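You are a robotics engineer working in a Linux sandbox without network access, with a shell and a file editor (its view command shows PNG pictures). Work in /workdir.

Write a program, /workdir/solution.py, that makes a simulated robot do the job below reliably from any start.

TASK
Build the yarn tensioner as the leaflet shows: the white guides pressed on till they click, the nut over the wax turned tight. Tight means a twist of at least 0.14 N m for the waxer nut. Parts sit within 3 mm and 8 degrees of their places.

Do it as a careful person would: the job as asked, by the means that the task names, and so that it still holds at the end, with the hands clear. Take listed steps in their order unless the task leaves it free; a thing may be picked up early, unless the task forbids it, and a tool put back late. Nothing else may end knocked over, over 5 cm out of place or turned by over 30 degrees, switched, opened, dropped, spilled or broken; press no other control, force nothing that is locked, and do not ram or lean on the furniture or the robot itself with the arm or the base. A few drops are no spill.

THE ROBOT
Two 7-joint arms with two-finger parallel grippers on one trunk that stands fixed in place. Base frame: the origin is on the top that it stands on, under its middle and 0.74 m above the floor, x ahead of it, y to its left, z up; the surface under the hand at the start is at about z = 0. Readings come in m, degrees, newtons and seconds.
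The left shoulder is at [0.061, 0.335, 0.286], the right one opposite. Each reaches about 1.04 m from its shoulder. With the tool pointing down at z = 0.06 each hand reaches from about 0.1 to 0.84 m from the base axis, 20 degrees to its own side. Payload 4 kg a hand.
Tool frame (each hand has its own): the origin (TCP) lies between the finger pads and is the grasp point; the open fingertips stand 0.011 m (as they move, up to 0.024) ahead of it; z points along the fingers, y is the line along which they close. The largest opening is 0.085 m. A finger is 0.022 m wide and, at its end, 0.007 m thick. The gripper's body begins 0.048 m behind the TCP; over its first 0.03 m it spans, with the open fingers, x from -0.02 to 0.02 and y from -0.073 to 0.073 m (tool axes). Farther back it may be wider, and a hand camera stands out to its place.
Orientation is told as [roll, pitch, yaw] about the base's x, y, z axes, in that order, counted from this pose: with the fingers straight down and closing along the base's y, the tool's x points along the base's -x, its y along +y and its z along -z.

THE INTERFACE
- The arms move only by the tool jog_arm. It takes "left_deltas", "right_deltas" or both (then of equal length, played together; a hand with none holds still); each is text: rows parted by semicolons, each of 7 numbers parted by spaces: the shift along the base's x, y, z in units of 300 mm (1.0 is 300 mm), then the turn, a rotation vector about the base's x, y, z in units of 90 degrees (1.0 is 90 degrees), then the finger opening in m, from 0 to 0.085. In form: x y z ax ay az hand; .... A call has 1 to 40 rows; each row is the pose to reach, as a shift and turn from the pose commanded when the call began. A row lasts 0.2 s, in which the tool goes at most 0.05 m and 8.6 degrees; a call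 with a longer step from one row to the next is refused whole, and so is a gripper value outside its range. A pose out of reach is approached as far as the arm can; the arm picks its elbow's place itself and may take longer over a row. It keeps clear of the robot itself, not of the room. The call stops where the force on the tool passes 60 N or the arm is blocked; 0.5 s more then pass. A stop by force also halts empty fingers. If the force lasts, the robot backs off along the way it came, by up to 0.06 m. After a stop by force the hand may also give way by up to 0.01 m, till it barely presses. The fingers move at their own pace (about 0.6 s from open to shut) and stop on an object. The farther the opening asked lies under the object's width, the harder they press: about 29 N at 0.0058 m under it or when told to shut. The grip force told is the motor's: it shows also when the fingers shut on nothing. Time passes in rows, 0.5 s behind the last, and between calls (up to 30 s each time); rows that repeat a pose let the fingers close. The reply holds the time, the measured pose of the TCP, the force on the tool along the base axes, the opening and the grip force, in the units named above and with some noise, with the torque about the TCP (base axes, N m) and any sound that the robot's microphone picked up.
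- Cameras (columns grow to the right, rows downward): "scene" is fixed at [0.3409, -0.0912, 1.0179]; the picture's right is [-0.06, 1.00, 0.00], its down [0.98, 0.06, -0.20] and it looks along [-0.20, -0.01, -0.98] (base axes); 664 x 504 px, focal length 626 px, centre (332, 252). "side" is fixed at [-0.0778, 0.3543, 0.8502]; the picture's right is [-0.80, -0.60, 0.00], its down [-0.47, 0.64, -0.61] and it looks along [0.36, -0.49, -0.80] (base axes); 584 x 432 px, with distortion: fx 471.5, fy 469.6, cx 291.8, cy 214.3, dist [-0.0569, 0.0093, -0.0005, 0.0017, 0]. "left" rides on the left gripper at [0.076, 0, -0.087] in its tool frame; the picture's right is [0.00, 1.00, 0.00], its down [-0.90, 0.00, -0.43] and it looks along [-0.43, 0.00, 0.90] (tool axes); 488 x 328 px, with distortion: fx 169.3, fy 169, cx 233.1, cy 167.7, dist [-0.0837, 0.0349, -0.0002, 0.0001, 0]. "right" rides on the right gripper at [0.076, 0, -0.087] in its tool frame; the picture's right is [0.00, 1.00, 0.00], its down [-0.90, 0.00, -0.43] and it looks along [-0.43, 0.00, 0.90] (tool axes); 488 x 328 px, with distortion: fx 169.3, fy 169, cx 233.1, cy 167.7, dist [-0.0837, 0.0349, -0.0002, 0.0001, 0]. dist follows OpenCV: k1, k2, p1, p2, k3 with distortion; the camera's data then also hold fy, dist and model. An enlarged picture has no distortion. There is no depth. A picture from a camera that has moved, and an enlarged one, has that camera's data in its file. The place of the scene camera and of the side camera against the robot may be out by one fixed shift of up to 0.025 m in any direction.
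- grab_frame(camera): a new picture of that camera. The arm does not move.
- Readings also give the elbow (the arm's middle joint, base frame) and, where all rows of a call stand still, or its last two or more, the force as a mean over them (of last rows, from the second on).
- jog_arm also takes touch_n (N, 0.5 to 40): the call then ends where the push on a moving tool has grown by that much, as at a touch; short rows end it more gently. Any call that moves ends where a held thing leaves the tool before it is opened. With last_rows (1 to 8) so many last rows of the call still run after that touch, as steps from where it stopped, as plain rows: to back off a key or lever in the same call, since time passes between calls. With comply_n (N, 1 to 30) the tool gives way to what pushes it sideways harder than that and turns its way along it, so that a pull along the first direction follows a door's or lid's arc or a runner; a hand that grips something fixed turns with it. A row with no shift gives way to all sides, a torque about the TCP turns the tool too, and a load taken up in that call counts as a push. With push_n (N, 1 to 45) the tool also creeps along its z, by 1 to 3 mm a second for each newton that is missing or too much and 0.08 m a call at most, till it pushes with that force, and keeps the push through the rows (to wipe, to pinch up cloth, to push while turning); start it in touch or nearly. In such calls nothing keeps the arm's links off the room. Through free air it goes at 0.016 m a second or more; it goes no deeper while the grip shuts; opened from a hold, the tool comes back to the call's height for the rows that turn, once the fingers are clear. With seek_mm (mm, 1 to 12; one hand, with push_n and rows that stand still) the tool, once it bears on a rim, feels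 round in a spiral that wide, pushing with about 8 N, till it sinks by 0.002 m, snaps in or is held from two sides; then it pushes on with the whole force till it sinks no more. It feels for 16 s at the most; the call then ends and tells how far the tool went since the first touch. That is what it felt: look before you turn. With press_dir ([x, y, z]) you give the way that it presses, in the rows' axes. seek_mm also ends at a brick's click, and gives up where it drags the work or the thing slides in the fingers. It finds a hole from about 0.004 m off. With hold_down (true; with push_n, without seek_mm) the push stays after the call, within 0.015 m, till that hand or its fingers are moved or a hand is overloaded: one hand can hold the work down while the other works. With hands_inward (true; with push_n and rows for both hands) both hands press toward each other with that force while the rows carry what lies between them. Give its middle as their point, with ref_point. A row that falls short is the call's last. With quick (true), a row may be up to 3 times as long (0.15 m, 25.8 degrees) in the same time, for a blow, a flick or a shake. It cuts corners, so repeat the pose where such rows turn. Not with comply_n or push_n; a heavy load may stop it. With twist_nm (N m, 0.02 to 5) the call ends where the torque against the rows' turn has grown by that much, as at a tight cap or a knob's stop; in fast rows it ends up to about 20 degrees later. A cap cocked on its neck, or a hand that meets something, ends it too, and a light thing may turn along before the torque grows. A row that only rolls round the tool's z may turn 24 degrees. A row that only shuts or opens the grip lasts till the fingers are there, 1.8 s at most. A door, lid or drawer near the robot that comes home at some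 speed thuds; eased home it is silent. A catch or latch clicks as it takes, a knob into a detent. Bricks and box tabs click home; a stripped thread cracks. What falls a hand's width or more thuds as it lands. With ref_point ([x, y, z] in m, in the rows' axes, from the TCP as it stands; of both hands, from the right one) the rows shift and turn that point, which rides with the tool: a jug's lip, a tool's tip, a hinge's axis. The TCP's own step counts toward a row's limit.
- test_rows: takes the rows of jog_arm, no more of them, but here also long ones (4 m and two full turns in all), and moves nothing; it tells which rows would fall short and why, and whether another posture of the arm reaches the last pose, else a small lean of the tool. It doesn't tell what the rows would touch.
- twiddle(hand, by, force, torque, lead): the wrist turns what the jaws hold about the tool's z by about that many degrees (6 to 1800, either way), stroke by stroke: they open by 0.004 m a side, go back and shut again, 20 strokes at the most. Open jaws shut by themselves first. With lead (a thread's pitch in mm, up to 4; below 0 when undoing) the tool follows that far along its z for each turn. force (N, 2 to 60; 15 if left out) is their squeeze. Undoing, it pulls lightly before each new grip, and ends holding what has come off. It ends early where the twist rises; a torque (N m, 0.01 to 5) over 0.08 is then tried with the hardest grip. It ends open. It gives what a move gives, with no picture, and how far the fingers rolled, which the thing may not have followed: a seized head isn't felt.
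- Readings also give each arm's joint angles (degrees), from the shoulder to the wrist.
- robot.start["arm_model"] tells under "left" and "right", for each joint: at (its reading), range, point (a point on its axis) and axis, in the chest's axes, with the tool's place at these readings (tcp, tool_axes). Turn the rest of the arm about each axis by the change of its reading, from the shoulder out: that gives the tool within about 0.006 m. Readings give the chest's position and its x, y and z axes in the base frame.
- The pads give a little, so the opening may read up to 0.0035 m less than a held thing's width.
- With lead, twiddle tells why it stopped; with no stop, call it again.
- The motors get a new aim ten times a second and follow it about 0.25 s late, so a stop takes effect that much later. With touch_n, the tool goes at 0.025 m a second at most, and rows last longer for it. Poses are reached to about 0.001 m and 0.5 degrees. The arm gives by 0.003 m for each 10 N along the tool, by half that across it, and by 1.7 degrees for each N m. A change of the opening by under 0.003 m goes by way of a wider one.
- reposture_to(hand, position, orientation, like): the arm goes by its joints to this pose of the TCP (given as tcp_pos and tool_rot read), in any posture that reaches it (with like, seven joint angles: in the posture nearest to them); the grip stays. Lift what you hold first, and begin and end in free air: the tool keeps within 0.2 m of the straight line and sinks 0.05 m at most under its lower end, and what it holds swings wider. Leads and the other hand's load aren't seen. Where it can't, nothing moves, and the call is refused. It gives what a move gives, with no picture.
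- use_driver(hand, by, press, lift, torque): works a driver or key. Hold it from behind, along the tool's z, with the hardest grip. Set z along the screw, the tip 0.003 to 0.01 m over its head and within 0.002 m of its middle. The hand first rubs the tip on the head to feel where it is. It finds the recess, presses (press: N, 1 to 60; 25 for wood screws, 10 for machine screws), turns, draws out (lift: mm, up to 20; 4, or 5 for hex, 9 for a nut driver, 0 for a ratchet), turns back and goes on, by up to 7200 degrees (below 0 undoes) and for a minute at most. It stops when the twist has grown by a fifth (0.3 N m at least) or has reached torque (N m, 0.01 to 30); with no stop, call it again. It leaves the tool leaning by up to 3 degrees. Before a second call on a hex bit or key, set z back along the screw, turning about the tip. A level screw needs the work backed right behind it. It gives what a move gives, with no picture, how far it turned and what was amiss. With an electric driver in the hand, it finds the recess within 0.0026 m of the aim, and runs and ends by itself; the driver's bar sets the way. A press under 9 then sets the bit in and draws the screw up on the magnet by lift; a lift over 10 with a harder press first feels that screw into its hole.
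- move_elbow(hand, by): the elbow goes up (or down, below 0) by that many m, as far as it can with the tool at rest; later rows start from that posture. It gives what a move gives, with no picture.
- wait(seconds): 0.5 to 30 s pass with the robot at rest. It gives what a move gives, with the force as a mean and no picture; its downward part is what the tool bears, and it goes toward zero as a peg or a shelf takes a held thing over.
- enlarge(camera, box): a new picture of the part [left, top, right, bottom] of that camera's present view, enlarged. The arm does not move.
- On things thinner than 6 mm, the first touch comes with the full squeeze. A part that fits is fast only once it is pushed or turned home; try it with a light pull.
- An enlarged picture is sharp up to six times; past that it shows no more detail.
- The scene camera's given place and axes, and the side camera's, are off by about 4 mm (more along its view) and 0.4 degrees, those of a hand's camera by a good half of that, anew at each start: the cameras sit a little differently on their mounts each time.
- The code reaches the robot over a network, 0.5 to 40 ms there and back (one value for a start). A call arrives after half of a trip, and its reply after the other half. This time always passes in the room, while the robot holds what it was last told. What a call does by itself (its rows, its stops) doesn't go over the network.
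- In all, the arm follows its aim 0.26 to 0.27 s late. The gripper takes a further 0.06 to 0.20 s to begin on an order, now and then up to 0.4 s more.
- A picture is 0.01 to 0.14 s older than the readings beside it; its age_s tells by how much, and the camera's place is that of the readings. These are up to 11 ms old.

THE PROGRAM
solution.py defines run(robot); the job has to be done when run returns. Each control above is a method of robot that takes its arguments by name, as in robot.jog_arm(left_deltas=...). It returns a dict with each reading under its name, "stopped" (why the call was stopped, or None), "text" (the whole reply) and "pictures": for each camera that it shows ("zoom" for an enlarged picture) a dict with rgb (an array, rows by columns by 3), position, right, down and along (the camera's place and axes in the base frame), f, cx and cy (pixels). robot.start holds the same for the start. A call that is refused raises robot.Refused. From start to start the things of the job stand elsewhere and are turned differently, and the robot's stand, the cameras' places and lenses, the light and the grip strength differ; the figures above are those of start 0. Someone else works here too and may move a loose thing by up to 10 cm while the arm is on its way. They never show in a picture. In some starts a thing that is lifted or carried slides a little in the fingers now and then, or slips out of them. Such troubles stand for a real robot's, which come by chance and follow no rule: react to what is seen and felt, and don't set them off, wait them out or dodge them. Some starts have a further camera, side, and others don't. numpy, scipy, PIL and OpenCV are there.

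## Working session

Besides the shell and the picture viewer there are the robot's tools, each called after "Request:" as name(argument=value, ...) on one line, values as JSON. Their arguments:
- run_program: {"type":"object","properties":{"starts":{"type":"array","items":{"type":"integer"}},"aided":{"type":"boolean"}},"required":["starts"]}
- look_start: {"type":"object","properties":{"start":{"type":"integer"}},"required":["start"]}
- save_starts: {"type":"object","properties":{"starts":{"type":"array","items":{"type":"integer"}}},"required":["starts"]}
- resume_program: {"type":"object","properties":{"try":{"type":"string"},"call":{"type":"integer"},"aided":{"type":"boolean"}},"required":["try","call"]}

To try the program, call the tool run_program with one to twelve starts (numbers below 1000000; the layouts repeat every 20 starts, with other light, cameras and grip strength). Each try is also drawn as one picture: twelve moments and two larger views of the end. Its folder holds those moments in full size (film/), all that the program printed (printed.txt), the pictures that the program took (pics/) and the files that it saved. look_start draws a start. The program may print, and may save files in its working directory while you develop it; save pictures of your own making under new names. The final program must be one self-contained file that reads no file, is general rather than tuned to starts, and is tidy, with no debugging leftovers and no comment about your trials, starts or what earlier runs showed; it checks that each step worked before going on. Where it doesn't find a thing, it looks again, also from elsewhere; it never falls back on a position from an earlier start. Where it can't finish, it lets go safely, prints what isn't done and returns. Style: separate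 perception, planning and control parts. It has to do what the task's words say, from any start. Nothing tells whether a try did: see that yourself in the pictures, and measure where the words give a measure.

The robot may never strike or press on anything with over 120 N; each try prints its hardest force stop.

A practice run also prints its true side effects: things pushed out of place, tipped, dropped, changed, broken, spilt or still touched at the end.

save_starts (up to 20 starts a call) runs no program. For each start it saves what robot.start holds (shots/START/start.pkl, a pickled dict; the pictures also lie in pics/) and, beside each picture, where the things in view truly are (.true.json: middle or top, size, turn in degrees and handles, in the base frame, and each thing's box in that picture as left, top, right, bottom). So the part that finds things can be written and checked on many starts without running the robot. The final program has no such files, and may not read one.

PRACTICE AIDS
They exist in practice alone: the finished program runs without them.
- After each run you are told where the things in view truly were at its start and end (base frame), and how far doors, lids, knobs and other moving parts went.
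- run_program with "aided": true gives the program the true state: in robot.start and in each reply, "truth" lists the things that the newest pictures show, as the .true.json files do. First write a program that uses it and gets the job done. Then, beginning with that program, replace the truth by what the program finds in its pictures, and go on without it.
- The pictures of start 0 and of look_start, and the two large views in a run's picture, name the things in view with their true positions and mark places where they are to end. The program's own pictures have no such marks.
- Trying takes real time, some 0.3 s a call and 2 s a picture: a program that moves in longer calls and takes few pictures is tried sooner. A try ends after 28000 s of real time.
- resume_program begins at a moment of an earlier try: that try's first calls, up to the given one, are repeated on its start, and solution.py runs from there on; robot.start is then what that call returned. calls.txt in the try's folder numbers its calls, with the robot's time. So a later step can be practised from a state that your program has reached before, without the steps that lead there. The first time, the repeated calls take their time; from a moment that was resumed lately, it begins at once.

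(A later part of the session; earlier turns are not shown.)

```bash
cd /workdir; cat dev/g_job.py
```

```text
# ======================================================================================
# The job
# ======================================================================================

TRIES = 12
SNUG, TIGHT, TWIST_RESERVE, TWIST_NOISE = 0.07, 0.14, 0.05, 0.03  # N m
TIGHTENING_STEP = 1.5
THREAD_PITCH = 1 * MM
INNER_STATIONS = ((0.24, -25), (0.24, 0), (0.38, 0))
OUTER_STATIONS = ((0.38, 15), (0.24, 0), (0.24, -25))


class Job:
    """Builds the tensioner step by step. One arm works at a time while the other is parked."""

    def __init__(self, robot):
        self.link = Link(robot)
        self.arms = self.link.arms
        self.scene = Scene([IDENTITY.shifted(arm.kinematics.shoulder * [1, 1, 0])
                            for arm in self.arms.values()])
        self.arm, self.planners = self.arms["left"], planners_for(self.arms, self.scene)
        self.doubtful, self.lost_at = [], None
        self.visited, self.secured = set(), set()

    def build(self):
        self.get_bearings()
        for seat in STEPS:
            self.fill(seat)
        for seat in self.inspect():
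            self.scene.built.remove(seat)
            self.fill(seat)

    def withdraw(self):
        """Takes the working hand out of the way."""
        for _ in range(3):
            try:
                return self.go(self.planner.park)
            except Mishap:
                self.recover()

    # Moving about

    @property
    def planner(self):
        return self.planners[self.arm.hand]

    def use(self, hand):
        if hand != self.arm.hand:
            self.go(self.planner.park)
            self.arm = self.arms[hand]

    def go(self, goal):
        """Takes the working hand to a pose by a free route, keeping the elbow up on the way."""
        arm = self.arm
        path = self.planner.route(arm.aim, goal, arm.width, arm.load)
        if path is None:
            arm.hindrances.append(goal)
            raise Mishap(f"the {arm.hand} arm has no free route")
        while path:
            stage = self.planner.stage(path, arm.posture_error()[0])
            arm.travel(stage)
            if arm.posture_error()[0] > 0.07:
                arm.raise_elbow()
            path = path[len(stage):]

    def go_to_view(self, point, distance, wish, hands=HANDS):
        """Aims the camera of either hand at a point; wish tells the cost of each direction."""
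        options = []
        for hand in [self.arm.hand] if self.arm.load else hands:
            arm = self.arms[hand]
            found = self.planners[hand].viewpoint(arm.camera, point, distance, arm.aim, wish)
            if found:
                options.append((found[1] + 0.4 * (arm is not self.arm), hand, found[0]))
        if not options:
            raise Mishap("no hand can look at the place")
        _, hand, pose = min(options, key=lambda option: option[0])
        self.use(hand)
        if self.arm.opening < OPEN and not self.arm.load:
            self.arm.open(OPEN)
        self.go(pose)

    def look_round(self, point, distance, zooms, count=2, slant=27, hands=HANDS):
        """Pictures of a point by one hand, from several sides at about that slant."""
        views, sides = [], []

        def wish(directions):
            cost = np.abs(angle_between(directions, UP) - slant) / 20
            for side in sides:
                cost += 2.5 * np.maximum(1 - angle_between(directions, side) / (1.3 * slant), 0)
            return cost

        for _ in range(count):
            self.go_to_view(point, distance, wish, [self.arm.hand] if views else hands)
            views += [self.arm.look(point, zoom) for zoom in zooms]
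            sides.append(unit(views[-1].camera.p - point))
        return views

    # Finding things

    def get_bearings(self):
        """Finds the leaflet, the boards, the bed and the parts, and calibrates both cameras."""
        survey = self.survey_middle()
        self.planners = planners_for(self.arms, self.scene)
        for hand in HANDS:
            self.arm = self.arms[hand]
            survey += self.survey_side()
            learn_bench_colour([view for view in survey if view.mount is self.arm.mount])
            self.go(self.planner.park)
        self.scene.boards = find_boards(survey, self.scene)
        self.scene.bed = find_bed(survey, self.scene)
        if not self.scene.bed:
            self.search_bench()
        for hand in HANDS[::-1]:
            self.calibrate(hand)
        self.doubtful = find_parts(survey, self.scene)

    def survey_middle(self):
        """Pictures of the middle of the bench, taken till they show the leaflet."""
        first = [arm.picture([0, 0, *arm.lens["rgb"].shape[1::-1]]) for arm in self.arms.values()]
        for arm in self.arms.values():
            arm.reposture(Pose(np.array([0.26, arm.kinematics.shoulder[1], 0.34]), facing(0)))
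        views = []
        for y, height in ((0.125, 0.25), (0.2, 0.3), (0.14, 0.33)):
            for arm in self.arms.values():
                side = np.sign(arm.kinematics.shoulder[1])
                for x, lean in INNER_STATIONS:
                    arm.shift(Pose(np.array([x, side * y, height]), facing(0, lean)), TRAVEL_STEP)
                    views += self.wide_pictures(arm)
                learn_bench_colour([view for view in views if view.mount is arm.mount])
            self.scene.leaflet = find_leaflet(first + views, self.scene)
            if self.scene.leaflet:
                return views
        raise Mishap("the leaflet is not to be seen")

    def survey_side(self):
        """Pictures of the working hand's side of the bench."""
        views, side = [], np.sign(self.arm.kinematics.shoulder[1])
        y = side * max(side * self.scene.leaflet.p[1] + 0.36, 0.28)
        for x, lean in OUTER_STATIONS:
            with suppress(Mishap):
                self.go(Pose(np.array([x, y, 0.25]), facing(0, lean)))
                views += self.wide_pictures(self.arm)
        return views

    @staticmethod
    def wide_pictures(arm):
        return [arm.picture([left, 0, left + 272, 183]) for left in (0, 200)]

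    def calibrate(self, hand):
        """Learns how a hand's camera sits on its mount, from pictures of the bed."""
        mount = self.arms[hand].mount
        for _ in range(3):
            known = mount.error, mount.information
            with suppress(Mishap):
                middle = self.scene.bed.p + UP * 0.02
                views = self.look_round(middle, 0.24, (1.7, 3.5), 3, 30, [hand])
                return self.measure_bed(views, calibrate=True)
            mount.error, mount.information = known

    def measure_bed(self, views, screens=(), calibrate=False):
        """Takes the bed's pose from pictures; if they do not show it there, looks for it."""
        fit = fit_bed(views, self.scene, screens, calibrate)
        if fit.score > 0.35:
            self.scene.bed = fit.pose
            return
        self.arm.rise_to(0.2)
        found = find_bed(self.look_round(self.scene.bed.p, 0.36, [1.5], 3, 22), self.scene)
        if found:
            self.scene.bed = found
        else:
            self.search_bench()
        raise Mishap("the bed was not where it had been seen")

    def look_closely(self, point, credible):
        """Finds out what lies at a place, and enters it in the scene; returns it, or None."""
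        scene = self.scene
        scene.loose = [part for part in scene.loose if np.linalg.norm(part.pose.p - point) > 0.012]
        kinds = [kind for kind in KINDS if any(seat.kind is kind and seat not in scene.built
                                               for seat in STEPS)]
        views = self.look_round(point, 0.2, [3.5])
        part = examine(point, views, scene, kinds, 2)
        if part and part.credibility > 0.3 and part.pose.axis[2] < 0.995:
            views += self.look_along(part)
            part = examine(part.pose.p, views, scene, kinds, 3, 4)
        if not part or part.credibility < credible:
            return None
        if part.kind is WAX:
            part.pose = squared(part.pose, views)
        scene.loose = [other for other in scene.loose if not part.overlaps(other)] + [part]
        return part

    def look_along(self, part):
        """Slanting pictures of both ends of a part that does not stand upright."""
        views = []
        for end in (1, -1):
            side = unit(end * unit(part.pose.axis * [1, 1, 0]) + UP)
            self.go_to_view(part.pose.p, 0.2, lambda way: angle_between(way, side) / 10,
                            [self.arm.hand])
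            views.append(self.arm.look(part.pose.p, 4))
        return views

    def search(self, point):
        """Looks anew at the surroundings of a place."""
        views = self.look_round(point * [1, 1, 0], 0.33, [1.7], 3, 22)
        before = self.scene.loose
        self.scene.loose = [part for part in before if np.linalg.norm(part.pose.p - point) > 0.13]
        self.doubtful = find_parts(views, self.scene)
        self.scene.loose += [part for part in before if self.scene.missing(part.kind) > 0
                             and not any(part.overlaps(other) for other in self.scene.loose)]

    def search_bench(self):
        """Looks anew at the whole bench."""
        views, scene = [], self.scene
        for y, x in product(scene.leaflet.p[1] + np.array([0.45, 0.15, -0.15, -0.45]),
                            (0.15, scene.leaflet.p[0] - 0.07)):
            with suppress(Mishap):
                views += self.look_round(np.array([x, y, 0.0]), 0.36, [1.5], 2, 22)
        scene.boards = max(find_boards(views, scene), scene.boards, key=len)
        scene.bed = find_bed(views, scene) or scene.bed
        if not scene.bed:
            raise Mishap("the bed is not to be seen")
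        scene.loose = []
        self.doubtful = find_parts(views, scene)

    def locate(self, seat):
        """A loose part for the seat, seen closely just now.

        It is sought ever more widely; a doubtful place gets only one look."""
        target = (self.scene.bed @ seat.pose).p
        for stage, credible in enumerate((0.42, 0.39, 0.36, 0.33)):
            lost_at, self.lost_at = self.lost_at, None
            if lost_at is not None:
                self.search(lost_at)
            elif stage > 1:
                self.search_bench()
            known = sorted((part.pose.p for part in self.scene.loose if part.kind is seat.kind),
                           key=lambda place: np.linalg.norm(place - target))
            guesses = 2 * max(stage, lost_at is not None)
            for place in chain(known, (self.doubtful.pop(0) for _ in self.doubtful[:guesses])):
                part = self.look_closely(place, credible)
                if part and part.kind is seat.kind:
                    self.lost_at = None
                    return part
                if not part and stage == 0 and self.lost_at is None:
                    self.lost_at = place
                    if not guesses:
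                        break
        raise Missing(f"no {seat.kind.name} is to be found")

    # Handling parts

    def fill(self, seat):
        """Does one step of the leaflet, mending what goes wrong, till it is seen to be done.

        A part that will not go home on its post is taken off and begun with anew."""
        misfits = searches = 0
        for _ in range(TRIES):
            try:
                perched = self.check(seat) if seat in self.visited else None
                if perched and self.is_home(seat, perched):
                    self.scene.built.append(seat)
                    self.lost_at = None
                    return
                misfits = misfits + 1 if perched and seat.kind not in FASTENED else 0
                if misfits > 2:
                    self.relay(perched, seat)
                else:
                    self.attempt(seat, perched)
            except Missing:
                self.visited.add(seat)  # It may have fallen onto its post.
                searches += 1
                if searches > 2:
                    raise
            except Mishap as mishap:
                print(f"Trouble with {seat}: {mishap}.")
                self.recover()
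        raise Mishap(f"{seat} did not go on in {TRIES} tries")

    def attempt(self, seat, perched):
        """Takes a part to its seat, or to a better place if it cannot go there at once.

        perched is the part if it is on its post already, but not yet home."""
        part, snaps = perched or self.locate(seat), self.link.snaps
        transfer = plan_fitting(self.planners, part, seat, self.arm.hand)
        if not transfer:
            return self.relay(part, seat)
        if perched and seat.kind in FASTENED:
            part.pose = Pose(part.pose.p, (transfer.goal @ transfer.grasp.inverse()).R)
            self.pick(transfer)
        else:
            self.pick(transfer)
            self.lift()
            self.thread(seat)
        if seat.kind is GUIDE:
            self.press_home(seat, snaps)
        elif seat.kind is NUT:
            self.screw_tight(seat)
        self.let_go(seat.travel + SIGHTING)

    def relay(self, part, seat):
        """Puts a part on a free spot from which it can be taken to its seat."""
        transfer = plan_relay(self.planners, part, seat, self.arm.hand)
        if not transfer:
            raise Mishap("no hand can take it where it lies")
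        self.pick(transfer)
        self.lift()
        self.set_down(self.way_to_rest([transfer.goal @ transfer.load.pose]) or transfer.goal)

    def pick(self, transfer):
        """Closes the fingers on a loose part, after a last look at it."""
        part = transfer.part
        self.use(transfer.hand)
        arm = self.arm
        self.lost_at = part.pose.p
        self.go(before(HOVER)(part.pose @ transfer.grasp))
        pose = fit_again(part, arm.look(part.pose.p, 4), self.scene)
        self.scene.loose = [other for other in self.scene.loose if other is not part]
        if not pose:
            raise Mishap("it is no longer where it was seen")
        grasp = pose @ transfer.grasp
        self.scene.failed_grasps.append(grasp)
        arm.open(transfer.opening)
        arm.shift(before(0.03)(grasp))
        near = before(5 * MM)(grasp)
        path = between(arm.aim, near, SLOW_STEP) + between(near, grasp, 2 * FINE_STEP)
        if not arm.follow(path, touch_n=4):
            if np.linalg.norm(arm.aim.p - grasp.p) > 3 * MM:
                raise Mishap("the fingers met something on their way down")
            arm.glide(before(1 * MM)(arm.aim))
        arm.close_on(between_pads(Part(part.kind, arm.pose.inverse() @ grasp @ transfer.load.pose)))

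    def lift(self):
        """Lifts the gripped part, and sees how it sits in the fingers."""
        arm = self.arm
        if not arm.glide(above(0.012)(arm.aim), SLOW_STEP, touch_n=8):
            raise Mishap("it does not come up")
        arm.shift(above(LIFT - 0.012)(arm.aim))
        self.measure_load()
        self.scene.failed_grasps.pop()

    def measure_load(self):
        arm = self.arm
        view = arm.look((arm.pose @ arm.load.pose).p, 3)
        arm.load = fit_held(arm.load, view)
        if arm.load.credibility < 0.35:
            raise Mishap("it sits askew in the fingers")
        return view

    def way_to_rest(self, rests):
        """The tool pose that sets the load down at the first of these poses it can, or None."""
        options = (self.planner.setting_down(self.arm.load, rest, SLACK / 2) for rest in rests)
        return next((goal for goal, _ in filter(None, options)), None)

    def set_down(self, goal):
        """Puts the held part on the bench, which it meets with the tool at about this pose."""
        arm = self.arm
        self.go(above(HOVER)(goal))
        arm.shift(above(0.011)(goal))
        arm.glide(above(-9 * MM)(goal), FINE_STEP, touch_n=2.5)
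        self.scene.loose.append(Part(arm.load.kind, arm.pose @ arm.load.pose))
        self.let_go(HOVER)
        self.lost_at = None

    def let_go(self, rise):
        arm = self.arm
        arm.open(arm.width + LET_GO_PLAY)
        arm.shift(above(rise)(arm.aim))

    def seated(self, seat):
        """The tool pose that holds the load in its seat, turned as little as can be."""
        arm = self.arm
        home = self.scene.bed @ seat.pose
        x, y, _ = home.R.T @ (arm.aim @ arm.load.pose).R[:, 0]
        yaw = np.degrees(np.arctan2(y, x))
        yaw = 90 * round(yaw / 90) if seat.kind is WAX else yaw
        return home @ spun(yaw) @ arm.load.pose.inverse()

    def thread(self, seat):
        """Brings the held part over its post and lowers it onto it."""
        arm = self.arm
        found = self.planner.fitting(seat, arm.load, SLACK)
        if not found:
            raise Mishap("it cannot go to its seat as it is held")
        drop = (found[0] @ arm.load.pose).p[2] - (self.scene.bed @ seat.pose).p[2]
        self.go(above(seat.travel + SIGHTING - drop)(found[0]))
        self.lost_at = (self.scene.bed @ seat.pose).p
        self.visited.add(seat)
        views = [arm.look(self.lost_at, 1.5)]
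        self.measure_bed(views, [(seat.kind.shape, arm.pose @ arm.load.pose)])
        for across, along, spin in ((0, 0, 0), (0, 0, 0), (2, 0, 4), (-2, 0, -4), (0, 2, 8),
                                    (0, -2, -8)):
            arm.shift(above(seat.travel + 0.01)(self.seated(seat)))
            views = views[:1] + [self.measure_load(), arm.look(self.lost_at, 1.5)]
            self.measure_bed(views, [(seat.kind.shape, arm.pose @ arm.load.pose)])
            home = self.seated(seat)
            home = home.shifted((np.cross(home.R[:, 1], UP) * across + home.R[:, 1] * along) * MM)
            if seat.kind is WAX:
                home = home @ arm.load.pose @ spun(spin) @ arm.load.pose.inverse()
            if self.lower(seat, home, drop):
                return
            arm.shift(above(seat.travel + 0.01)(home), SLOW_STEP)
            views = []
        raise Mishap("its hole does not find the post")

    def lower(self, seat, home, drop):
        """Lowers the held part along its post; tells whether it got far enough down."""
        arm = self.arm
        arm.shift(above(seat.travel + 4 * MM)(home), SLOW_STEP)
        if seat.kind is NUT:
            return self.start_nut(seat, home)
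        entered = above(seat.travel - (13 if seat.kind in (WAX, COVER) else 6) * MM)(home)
        if not arm.glide(entered, FINE_STEP, touch_n=5):
            return False
        if seat.kind is not GUIDE:
            arm.glide(above(drop)(home), 2 * FINE_STEP, touch_n=7)
        return True

    def press_home(self, seat, snaps):
        """Presses the held guide down till it snaps; snaps is how many were heard before."""
        arm, home = self.arm, self.seated(seat)
        for force in (9, 14, 20):
            arm.glide(above(-7 * MM)(home), FINE_STEP, touch_n=force)
            arm.ease()
            if self.link.snaps > snaps:
                break
        if self.link.snaps == snaps and not arm.is_held_down():
            raise Mishap("it does not snap on")
        self.secured.add(seat)

    def start_nut(self, seat, home):
        """Sets the held nut on its stud and turns it; tells whether the thread has caught."""
        arm = self.arm
        if arm.glide(above(seat.travel - 4 * MM)(home), FINE_STEP, touch_n=3):
            return False
        start = arm.aim
        self.turn_nut(self.stroke(seat), twist_nm=SNUG)
        if not arm.is_held_down():
            return False
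        self.regrip_nut(start)
        return True

    def screw_tight(self, seat):
        """Runs the held nut down stroke by stroke, then tightens it by measure."""
        start, stroke, reserve = self.arm.aim, self.stroke(seat), TWIST_RESERVE
        for _ in range(int((seat.travel / THREAD_PITCH + 2) * 360 / stroke)):
            snug = not self.turn_nut(stroke, twist_nm=SNUG)
            self.regrip_nut(start)
            if snug and self.tighten(stroke, reserve):
                return self.secured.add(seat)
            if snug:
                reserve = max(0.6 * reserve, 0.3 * TWIST_RESERVE)
                self.regrip_nut(start)
        raise Mishap("it does not get tight")

    def tighten(self, room, reserve):
        """Turns the snug nut on in small steps; tells whether it has got tight.

        While the twist seems to be over tight by the reserve, it is read again and again, till
        its mean is tight beyond the noise. The twist dips where the pads slip over a corner."""
        for _ in np.arange(TIGHTENING_STEP, min(room, 70), TIGHTENING_STEP):
            self.turn_nut(TIGHTENING_STEP)
            twists = [self.arm.twist(self.nut_axis())]
            while np.mean(twists) > TIGHT + reserve:
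                if len(twists) > 3 and (np.mean(twists) - TIGHT
                                        > 4 * TWIST_NOISE / np.sqrt(len(twists))):
                    return True
                self.arm.rest()
                twists.append(self.arm.twist(self.nut_axis()))
        return False

    def nut_axis(self):
        return (self.arm.aim @ self.arm.load.pose).p

    def stroke(self, seat):
        """How many degrees the held nut can be turned before the fingers take a new hold."""
        height = (self.scene.bed @ seat.pose).p[2] - self.nut_axis()[2]
        degrees = self.planner.free_turn(seat, above(height)(self.arm.aim))
        if degrees < 30:
            raise Mishap("the hand has no room to turn it")
        return degrees

    def turn_nut(self, degrees, **guards):
        """Turns the held nut clockwise, following its thread; False if that was stopped."""
        axis, angles = self.nut_axis(), np.linspace(0, degrees, int(np.ceil(degrees / 4)) + 1)[1:]
        return self.arm.follow([about(axis, angle, THREAD_PITCH * angle / 360) @ self.arm.aim
                                for angle in angles], **guards)

    def regrip_nut(self, start):
        """Lets the nut go, turns the hand back to the way it faced at start, and grips again."""
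        arm, nut, axis = self.arm, self.arm.load, self.nut_axis()
        degrees = turn_size(start.R, arm.aim.R)
        arm.open(nut.kind.width + LET_GO_PLAY)
        angles = np.linspace(0, degrees, int(degrees / ROW_TURN) + 2)[1:]
        if not arm.follow([about(axis, -angle) @ arm.aim for angle in angles], touch_n=6):
            raise Mishap("the fingers met something as they turned back")
        arm.close_on(nut)

    # Checking and mending

    def check(self, seat):
        """The seat's part if it is on its post, else None."""
        place = (self.scene.bed @ seat.pose).p
        for slant in (42, 30):
            views = self.look_round(place, 0.2, (1.5, 3.5), 1, slant)
            self.measure_bed(views)
            part = find_on_post(seat, views[1:], self.scene)
            if part:
                return part
        self.visited.discard(seat)
        self.secured.discard(seat)
        return None

    def is_home(self, seat, part):
        rise = (part.pose.p - (self.scene.bed @ seat.pose).p)[2]
        return (abs(rise) < 2.5 * MM and angle_between(part.pose.axis, UP) < 7
                and (seat in self.secured or seat.kind not in FASTENED))

    def inspect(self):
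        """The posts' topmost seats that a last look at the whole bed does not show filled."""
        seats = list({seat.x: seat for seat in STEPS}.values())
        with suppress(Mishap):
            views = self.look_round(self.scene.bed.p + UP * 0.03, 0.27, [1.7], 2, 35)
            self.measure_bed(views)
            found = {seat: find_on_post(seat, views, self.scene) for seat in seats}
            return [seat for seat, part in found.items() if not (part and self.is_home(seat, part))]
        return seats

    def recover(self):
        """Gets the working hand empty and into free air, in a posture that the planner knows."""
        arm = self.arm
        with suppress(Mishap):
            if arm.load and not arm.is_held_down():
                self.put_aside()
        if arm.load or arm.dropped_at is not None:
            self.lost_at = arm.pose.p if arm.dropped_at is None else arm.dropped_at
            arm.dropped_at = None
        with suppress(Mishap):
            arm.open(min(max(arm.width, arm.opening) + LET_GO_PLAY, OPEN))
            arm.rise_to(0.13)
        with suppress(Mishap):
            if not arm.posture_error()[1] < 70:
                arm.rise_to(0.35)
                arm.reposture(self.planner.park)

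    def put_aside(self):
        """Sets the held part on a free spot, or failing that on what is under it."""
        arm = self.arm
        arm.rise_to(0.13)
        if goal := self.way_to_rest(sum(resting_places(self.scene, arm.load.kind, arm.aim.p), [])):
            with suppress(Mishap):
                self.set_down(goal)
        if arm.load:
            arm.glide(above(-arm.aim.p[2])(arm.aim), SLOW_STEP, touch_n=2.5)


def run(robot):
    job = Job(robot)
    try:
        job.build()
    except Mishap as mishap:
        print(f"Giving up: {mishap}.")
    job.withdraw()
    for seat in STEPS:
        if seat not in job.scene.built:
            print(f"Not done: {seat}.")
```

```bash
cd /workdir; cat dev/f_control.py; cat dev/c_kin.py
```

```text
# ======================================================================================
# Control
# ======================================================================================

SQUEEZE = 8 * MM
GIVE = 0.3 * MM  # for each newton along the tool
FINE_STEP, SLOW_STEP = 1 * MM, 4 * MM


class Mishap(Exception):
    """A step went wrong in a way that another try may mend."""


class Astray(Mishap):
    """An arm did not get where it was sent."""


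class Missing(Mishap):
    """A part is nowhere to be seen."""


class Link:
    """The robot's calls; keeps the newest readings and counts the snaps that were heard."""

    def __init__(self, robot):
        self.robot, self.readings, self.snaps = robot, dict(robot.start), 0
        self.arms = {hand: Arm(self, hand) for hand in HANDS}

    def call(self, name, **arguments):
        try:
            reply = getattr(self.robot, name)(**arguments)
        except self.robot.Refused as refusal:
            raise Mishap(f"{name} was refused: {refusal}") from refusal
        self.readings.update(reply)
        self.snaps += any(word in str(reply.get("heard", "")) for word in ("snap", "click"))
        if reply.get("stopped"):  # A stop makes both arms hold the poses that they are in.
            for arm in self.arms.values():
                arm.aim = arm.pose
        return reply


class Arm:
    """One arm with its gripper and camera.

    Rows count from the commanded pose, which the robot does not tell, so it is tracked as aim.
    load is the part between the fingers, with its pose in the tool frame. hindrances are the last
    few poses that the tool was sent to in vain."""

    def __init__(self, link, hand):
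        self.link, self.hand, self.mount = link, hand, Mount()
        start = link.robot.start
        self.kinematics = Kinematics(start["arm_model"][hand], start["chest position"])
        self.aim, self.opening, self.load, self.dropped_at = self.pose, OPEN, None, None
        self.hindrances = deque(maxlen=4)
        self.lens = start["pictures"][hand]
        self.camera = self.pose.inverse() @ camera_pose(self.lens)

    def reading(self, name):
        return np.array(self.link.readings[f"{self.hand}_{name}"])

    @property
    def pose(self):
        turned = Rotation.from_euler("xyz", self.reading("tool_rot"), degrees=True)
        return Pose(self.reading("tcp_pos"), turned.as_matrix() @ TOOL_DOWN)

    @property
    def width(self):
        return float(self.reading("gripper_width"))

    def follow(self, path, **guards):
        """Moves the tool through poses, one a row; tells whether it got to the end unstopped."""
        for first in range(0, len(path), 40):
            start, poses = self.aim, path[first:first + 40]
            rows = ";".join(" ".join(f"{value:.5f}" for value in (
                *twist_between(start, pose) / np.repeat([0.3, np.pi / 2], 3), self.opening))
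                for pose in poses)
            reply = self.link.call("jog_arm", **{f"{self.hand}_deltas": rows}, **guards)
            stopped, short = reply["stopped"] or "", "out of reach" in reply["text"]
            self.aim = self.pose if stopped or short else poses[-1]
            if "on the row's line" in stopped:
                self.aim = self._nearest([start] + poses)
            if self.load and ("left the tool" in stopped or self.width < self.load.span - 5.5 * MM):
                name, self.load, self.dropped_at = self.load.kind.name, None, self.pose.p
                raise Mishap(f"the {name} has left the {self.hand} fingers")
            if short:
                self.give_up(path)
            if stopped:
                return False
        return True

    def _nearest(self, path):
        """The pose on a path that the stopped tool has got to."""
        measured = self.pose
        return min((nudged(a, twist_between(a, b) * share) for a, b in zip(path, path[1:])
                    for share in np.linspace(0, 1, 17)),
                   key=lambda pose: np.linalg.norm(twist_between(pose, measured) * LEVER))

    def glide(self, goal, step=0.015, **guards):
        """Moves the tool in a straight line."""
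        return self.follow(between(self.aim, goal, step), **guards)

    def travel(self, path):
        """Moves the tool through free air till it rests at the path's end."""
        arrived = self.follow(path + path[-1:])
        error = twist_between(self.aim, self.pose)
        if not arrived or np.linalg.norm(error * LEVER) > 12 * MM:
            self.give_up(path)
        self.aim = nudged(self.aim, 0.1 * error)

    def give_up(self, path):
        """Notes where on a path the tool got no farther."""
        self.aim = self.pose
        gaps = [np.linalg.norm(twist_between(pose, self.aim) * LEVER) for pose in path]
        ahead = path[min(np.argmin(gaps) + 1, len(path) - 1)]
        self.hindrances.append(between(self.aim, ahead, 0.02)[0])
        raise Astray(f"the {self.hand} arm did not get where it was sent")

    def shift(self, goal, step=0.015):
        """Travels in a straight line."""
        self.travel(between(self.aim, goal, step) + [goal])

    def rise_to(self, height):
        """Goes straight up to a height, if it is lower, or as far as the arm reaches."""
        if self.aim.p[2] < height:
            with suppress(Astray):
                self.shift(above(height - self.aim.p[2])(self.aim))

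    def reposture(self, goal):
        """Goes to a pose by the joints, into the posture that the planner reckons with."""
        turned = Rotation.from_matrix(goal.R @ TOOL_DOWN.T).as_euler("xyz", degrees=True)
        like = self.kinematics.inverse(goal.p, goal.R)[0]
        reply = self.link.call("reposture_to", hand=self.hand, position=goal.p.tolist(),
                               orientation=turned.tolist(), like=like.tolist())
        self.aim = self.pose if reply["stopped"] else goal

    def posture_error(self):
        """How far the elbow (m) and the joints (degrees) are from the planner's posture."""
        planned = self.kinematics.inverse(self.aim.p, self.aim.R)
        elbow = self.kinematics.forward(planned)[0][0]
        return (np.linalg.norm(elbow - self.reading("elbow")),
                np.abs(planned[0] - self.reading("joint angles")).max())

    def raise_elbow(self):
        self.link.call("move_elbow", hand=self.hand, by=0.2)

    def open(self, opening):
        """Lets go, and sees that the fingers have got that wide."""
        self.opening, self.load = min(opening, OPEN), None
        for _ in range(3):
            self.follow([self.aim])
            if abs(self.width - self.opening) < 3 * MM:
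                return
        raise Mishap(f"the {self.hand} fingers do not open")

    def close_on(self, load):
        """Grips a part (given in the tool frame), and sees that something that wide is there."""
        self.opening = load.span - SQUEEZE
        for _ in range(3):
            self.follow([self.aim])
            if self.reading("grip_force") > 8 or self.width < self.opening + 2 * MM:
                break
        if not -3.8 * MM < self.width - load.span < 2.5 * MM:
            raise Mishap(f"the {self.hand} fingers did not get the {load.kind.name}")
        self.load = load

    def rest(self):
        """Lets a moment pass, for fresh readings."""
        self.link.call("wait", seconds=0.5)

    def ease(self):
        """Backs off upward till the tool no longer presses."""
        self.rest()
        self.glide(above(max(self.reading("mean force")[2], 0) * GIVE)(self.aim))

    def is_held_down(self):
        """Whether what the fingers hold withstands a light pull."""
        start = self.aim
        free = self.glide(above(5 * MM)(start), FINE_STEP / 2, touch_n=1.8)
        if not free:
            self.glide(start, FINE_STEP)
        return not free

    def twist(self, axis):
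        """The clockwise torque that the tool was last read to exert about an upright axis."""
        return (self.reading("moment") + np.cross(self.pose.p - axis, self.reading("ft_force")))[2]

    def picture(self, box):
        """An enlarged picture of a box of the camera's view."""
        reply = self.link.call("enlarge", camera=self.hand, box=[int(round(edge)) for edge in box])
        return View(reply["pictures"]["zoom"], self.mount, self.pose, self.width)

    def look(self, point, zoom):
        """An enlarged picture around a point."""
        x, y, z = (self.pose @ self.camera).local(point)
        size = np.array(self.lens["rgb"].shape[1::-1])
        middle = [self.lens["cx"], self.lens["cy"]] + self.lens["f"] * np.array([x, y]) / z
        half = size / zoom / 2
        middle = np.clip(middle, half, size - half)
        return self.picture([*(middle - half), *(middle + half)])


# ======================================================================================
# Planning
# ======================================================================================

ROW_TURN, TRAVEL_STEP, CARRY_STEP = 7.5, 0.04, 0.025
YAW_STEP, LONGEST_STROKE = 15, 10
PITCHES = (0, 12, -12, 22, -22, 32, -32, 45, -45, 60, -60, 75, 90, 105, 120, -120, 135, -135,
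           148, -148, 158, -158, 180)
LET_GO_PLAY = 9 * MM
HOVER, LIFT, SIGHTING = 0.055, 0.05, 0.04
ROUTE_GAPS = (14 * MM, 7 * MM, 3 * MM)
LINK_RADIUS, KEEP_OUT, HINDRANCE_SIZE = 45 * MM, 18 * MM, 30 * MM
LEVER = np.repeat([1, 0.1], 3)  # weighs a shift against a turn
STEEPEST_TILT, STRAIGHT_WRIST = 66, 25
SLACK = 2 * MM
LEAST_MARGINS = np.array([10, 5, 10, 2, 10, 4, 25])
EASY_MARGINS = np.array([30, 25, 30, 10, 30, 20, 70])


class Kinematics:
    """One arm as a ball shoulder, a hinged elbow and a ball wrist; all methods take stacks."""

    def __init__(self, model, chest):
        placed, points, axes = Pose(np.array(chest, float), np.eye(3)), [], []
        for point, axis, reading in zip(model["point"], model["axis"], model["at"]):
            points.append(placed.apply(point))
            axes.append(placed.R @ axis)
            R = turn(axis, -reading)
            placed = placed @ Pose(point - R @ point, R)
        heights = [points[1][2], points[3][2], points[5][2], placed.apply(model["tcp"])[2]]
        self.upper, self.fore, self.hand = np.diff(heights)
        self.shoulder = np.array([*points[0][:2], heights[0]])
        self.sign = np.sign([axis[1] + axis[2] for axis in axes])
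        self.limits = np.array(model["range"], float)
        self.limits[4] = -90, 90  # Beyond this, inverse() turns the wrist over.
        self.flange = placed.R @ np.array(model["tool_axes"]).T

    @staticmethod
    def _chain(angles):
        R = np.eye(3)
        for i, angle in enumerate(angles):
            R = R @ turn([0, 1, 0] if i % 2 else UP, angle)
        return R

    def forward(self, joints):
        """Elbow, wrist, tool position and tool rotation for rows of joint angles."""
        a = (np.atleast_2d(joints) * self.sign).T
        elbow = self.shoulder + self.upper * self._chain(a[:2])[:, :, 2]
        wrist = elbow + self.fore * self._chain(a[:4])[:, :, 2]
        R = self._chain(a)
        return elbow, wrist, wrist + self.hand * R[:, :, 2], R @ self.flange

    def inverse(self, p, R, swivel=0.0):
        """Joint angles with the elbow up, swung out by swivel; NaN where out of reach."""
        p, R = np.reshape(p, (-1, 3)), np.reshape(R, (-1, 3, 3))
        span = p - self.hand * R[:, :, 2] - self.shoulder
        length, along = np.linalg.norm(span, axis=1), unit(span)
        bend = (length ** 2 - self.upper ** 2 - self.fore ** 2) / (2 * self.upper * self.fore)
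        lift = np.arccos(np.clip((self.upper ** 2 + length ** 2 - self.fore ** 2)
                                 / (2 * self.upper * length), -1, 1))[:, None]
        above = unit(UP - along * along[:, 2:])
        swing = np.reshape(np.radians(swivel), (-1, 1))
        out = np.cos(swing) * above + np.sin(swing) * np.cross(along, above)
        upper = np.cos(lift) * along + np.sin(lift) * out
        a1, a2 = self._aim(upper, along)
        fore = np.einsum("nij,ni->nj", self._chain([a1, a2]), span - self.upper * upper)
        a3 = np.degrees(np.arctan2(fore[:, 1], fore[:, 0]))
        a4 = np.degrees(np.arccos(np.clip(bend, -1, 1)))
        rest = np.swapaxes(self._chain([a1, a2, a3, a4]), 1, 2) @ R @ self.flange.T
        a5, a6 = self._aim(rest[:, :, 2], np.array([[1.0, 0, 0]]))
        rest = np.swapaxes(self._chain([a5, a6]), 1, 2) @ rest
        a7 = np.degrees(np.arctan2(rest[:, 1, 0], rest[:, 0, 0]))
        joints = np.column_stack([a1, a2, a3, a4, a5, a6, a7]) * self.sign
        joints[np.abs(bend) > 1] = np.nan
        return joints

    @staticmethod
    def _aim(direction, ahead):
        """Pan and tilt that point a z axis along direction, panning toward ahead."""
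        side = np.where(np.sum(direction[:, :2] * ahead[:, :2], axis=1) < 0, -1.0, 1.0)
        return (np.degrees(np.arctan2(side * direction[:, 1], side * direction[:, 0])),
                side * np.degrees(np.arccos(np.clip(direction[:, 2], -1, 1))))

    def margin(self, joints):
        """Each joint's distance from its nearer limit, negative where out of reach."""
        gaps = np.minimum(joints - self.limits[:, 0], self.limits[:, 1] - joints)
        return np.nan_to_num(gaps, nan=-180.0)
```

```bash
cd /workdir; cat tmp/t79.py; echo ------; cat tmp/t74.py; echo -----; cat tmp/sum.sh; echo; cat dev/a_geometry.py
```

```text
import os; os.environ['PARTS']='a_geometry b_shapes b_parts d_view d_find c_kin e_plan'
exec(open('/workdir/dev/lab.py').read())
import re,json
if not os.path.exists('tmp/starts.pkl'):
    S=[]
    for d in sorted(glob.glob('runs/01[3-7]_*/calls.pkl')):
        try: st,L=pickle.load(open(d,'rb'))
        except Exception: continue
        g=re.search(r'find_leaflet <\[([^\]]*)\].* x(\S+)>',open(d[:-9]+'log.txt').read())
        S.append((d[5:-10],{k:v for k,v in st.items() if k!='pictures'},np.array(g[1].split(),float)*MM,float(g[2]),[{k:v for k,v in r.items() if k!='pictures'} for n,k,r in L[2:4]]))
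    pickle.dump(S,open('tmp/starts.pkl','wb'))
S=pickle.load(open('tmp/starts.pkl','rb'))
def links(K,Q):
    elbow,wrist,p,R=K.forward(Q); upper=K.shoulder*.6+elbow*.4
    return np.concatenate([np.linspace(a,b,10,axis=1) for a,b in((upper,elbow),(elbow,wrist),(wrist,p-.17*R[:,:,2]))],axis=1)
def room(K,Q,sc):
    _,_,p,R=K.forward(Q); cloud=p[:,None]+np.concatenate(hand_skin(OPEN))@np.swapaxes(R,1,2)
    return np.array([min(clearance([o],links(K,Q),LINK_RADIUS,.3).min(),clearance([o],cloud,0,.3).min()) for o in sc.walls()])*1e3
if __name__=='__main__':
  for name,st,lp,ly,rep in S:
    sc=Scene([]); sc.leaflet=Pose(lp,turn(UP,ly))
    for h,r in zip(HANDS,rep):
        K=Kinematics(st['arm_model'][h],st['chest position']); q0=np.array(st[h+'_joint angles']); q1=K.inverse(np.array([.26,K.shoulder[1],.34]),facing(0))[0]
        c=room(K,np.linspace(q0,q1,40),sc)
        if c.min()<25 or r['stopped']:
            print(name,h,np.array(st[h+'_tcp_pos']),q0,'start',room(K,q0,sc).round(),'way',c.round(),bool(r['stopped']))
        if r['stopped']: q=np.array(r[h+'_joint angles']); print('   ',q,(q-q0)/(q1-q0),room(K,q,sc),K.forward(q)[:2],lp)
  print(len(S))
  for h in HANDS: 
    print(np.percentile([s[1][h+'_tcp_pos']+s[1][h+'_joint angles'] for s in S],[0,10,50,90,100],axis=0))
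------
exec(open('tmp/t73.py').read().split("if __name__")[0].replace(" if not m['stopped']",""))
import re
def track(m,lam=.03):
    K=m['K']; q=np.array(m['q0'],float); P0=jac(K,q)[0]; Q=[]
    for row in m['rows']:
        G=nudged(P0,row)
        for s in (.5,1):
            P,J=jac(K,q); q=q+s*np.degrees(J.T@np.linalg.solve(J@J.T+lam**2*np.eye(6),twist_between(P,G)))
        Q.append(q)
    return np.array(Q)
def links(K,Q):
    elbow,wrist,p,R=K.forward(Q); upper=K.shoulder*.6+elbow*.4
    return np.concatenate([np.linspace(a,b,10,axis=1) for a,b in((upper,elbow),(elbow,wrist))],axis=1)
SC={}
def scene(run):
    if run not in SC:
        t=open(f'runs/{run}/log.txt').read(); g=re.search(r'find_leaflet <\[([^\]]*)\].* x(\S+)>',t)
        sc=Scene([]); sc.leaflet=Pose(np.array(g[1].split(),float)*MM,turn(UP,float(g[2]))); SC[run]=sc.room()
    return SC[run]
names='mast0 mast1 mast2 leaflet wallR wallB shelf'.split()
if __name__=='__main__':
  for lam in (.01,.03,.06):
    print(lam,np.percentile([np.linalg.norm(m['K'].forward(track(m,lam)[-1])[0]-m['K'].forward(m['q1'])[0])*1e3 for m in M[::4] if not m['stopped']],[50,90,97,99,100]))
  rows=[]
  for m in M:
    K=m['K']; Q=track(m); _,_,p,R=K.forward(Q); Qp=K.inverse(p,R); L=links(K,Q); Lp=links(K,Qp)
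    for n,o in zip(names,scene(m['run'])):
        c=clearance([o],L,LINK_RADIUS,.3); cp=clearance([o],Lp,LINK_RADIUS,.3); i=c.argmin()
        if c[i]<.04 and c[i]<cp[i]-.015: rows.append((round(c[i]*1e3),round(cp[i]*1e3),n,m['run'],m['i'],m['h'],i,len(c),round(np.linalg.norm(L[i,9]-Lp[i,9]),2),bool(m['stopped'])))
  for r in sorted(rows)[:60]: print(*r)
-----
#!/bin/bash
for d in runs/$1_*; do echo -n "${d##*_} blocked $(grep -c 'blocked\|short by' $d/log.txt) snaps $(grep -c -i 'snap\|click' $d/log.txt) thud $(grep -c -i 'thud' $d/log.txt) crack $(grep -c -i 'crack' $d/log.txt) search $(grep -c '> search ' $d/log.txt)/$(grep -c '> search_bench' $d/log.txt) close $(grep -c '> look_closely' $d/log.txt) picks $(grep -c '> pick' $d/log.txt) lowerF $(grep -c '= lower False' $d/log.txt) post $(grep -c 'posture' $d/log.txt) tw "; grep "= twist" $d/log.txt | tail -4 | awk '{s+=$NF} END {printf "%.3f", s/4}'; echo " n $(grep -c '= twist' $d/log.txt)"; done

"""Builds the yarn tensioner of the leaflet with a two-armed robot.

The file has five parts: the geometry of the job, perception (pictures to poses), planning
(poses to collision-free motions), control (motions to robot calls) and the job itself.
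Lengths are in m and angles in degrees, in the robot's base frame unless a name says otherwise.
"""
from collections import deque
from contextlib import suppress
from dataclasses import dataclass, field
from functools import cached_property, lru_cache
from itertools import chain, islice, product

import cv2
import numpy as np
from numpy.lib.stride_tricks import sliding_window_view
from scipy.linalg import block_diag
from scipy.sparse.csgraph import dijkstra
from scipy.spatial.transform import Rotation

# ======================================================================================
# Geometry
# ======================================================================================

MM = 0.001
UP = np.array([0.0, 0.0, 1.0])
TOOL_DOWN = np.diag([-1.0, 1.0, -1.0])
HANDS = ("left", "right")


def unit(v):
    v = np.asarray(v, float)
    return v / np.maximum(np.linalg.norm(v, axis=-1, keepdims=True), 1e-12)


def turn(axis, degrees):
    """Rotation matrix (or a stack of them) about an axis."""
    return Rotation.from_rotvec(np.multiply.outer(np.radians(degrees), unit(axis))).as_matrix()


def turn_between(a, b):
    """The smallest rotation that takes direction a to direction b."""
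    axis = np.cross(a, b)
    if np.linalg.norm(axis) < 1e-9:
        axis = frame_about(a)[:, 0]
    return turn(axis, angle_between(a, b))


def angle_between(a, b):
    return np.degrees(np.arccos(np.clip(np.sum(unit(a) * unit(b), axis=-1), -1, 1)))


def turn_size(a, b):
    """The angle of the rotation between two orientations."""
    return np.degrees(Rotation.from_matrix(a @ np.swapaxes(b, -1, -2)).magnitude())


def heading(degrees):
    a = np.radians(degrees)
    return np.stack([np.cos(a), np.sin(a), np.zeros_like(a)], axis=-1)


def frame_about(z, x_hint=None):
    """A right-handed frame with the given z axis and its x axis nearest to the hint."""
    z = unit(z)
    if x_hint is None:
        x_hint = np.eye(3)[np.argmin(np.abs(z))]
    y = unit(np.cross(z, x_hint))
    return np.column_stack([np.cross(y, z), y, z])


@dataclass(frozen=True, eq=False)
class Pose:
    """A rigid placement: position p and rotation matrix R."""
    p: np.ndarray
    R: np.ndarray

    def __matmul__(self, other):
        return Pose(self.p + self.R @ other.p, self.R @ other.R)

    def inverse(self):
        return Pose(-self.R.T @ self.p, self.R.T)

    def apply(self, points):
        return np.asarray(points) @ self.R.T + self.p

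    def local(self, points):
        return (np.asarray(points) - self.p) @ self.R

    def shifted(self, by):
        return Pose(self.p + by, self.R)

    @property
    def axis(self):
        return self.R[:, 2]


IDENTITY = Pose(np.zeros(3), np.eye(3))
FLIP = Pose(np.zeros(3), np.diag([1.0, -1.0, -1.0]))


def spun(degrees):
    """The pose that only turns about z."""
    return Pose(np.zeros(3), turn(UP, degrees))
```

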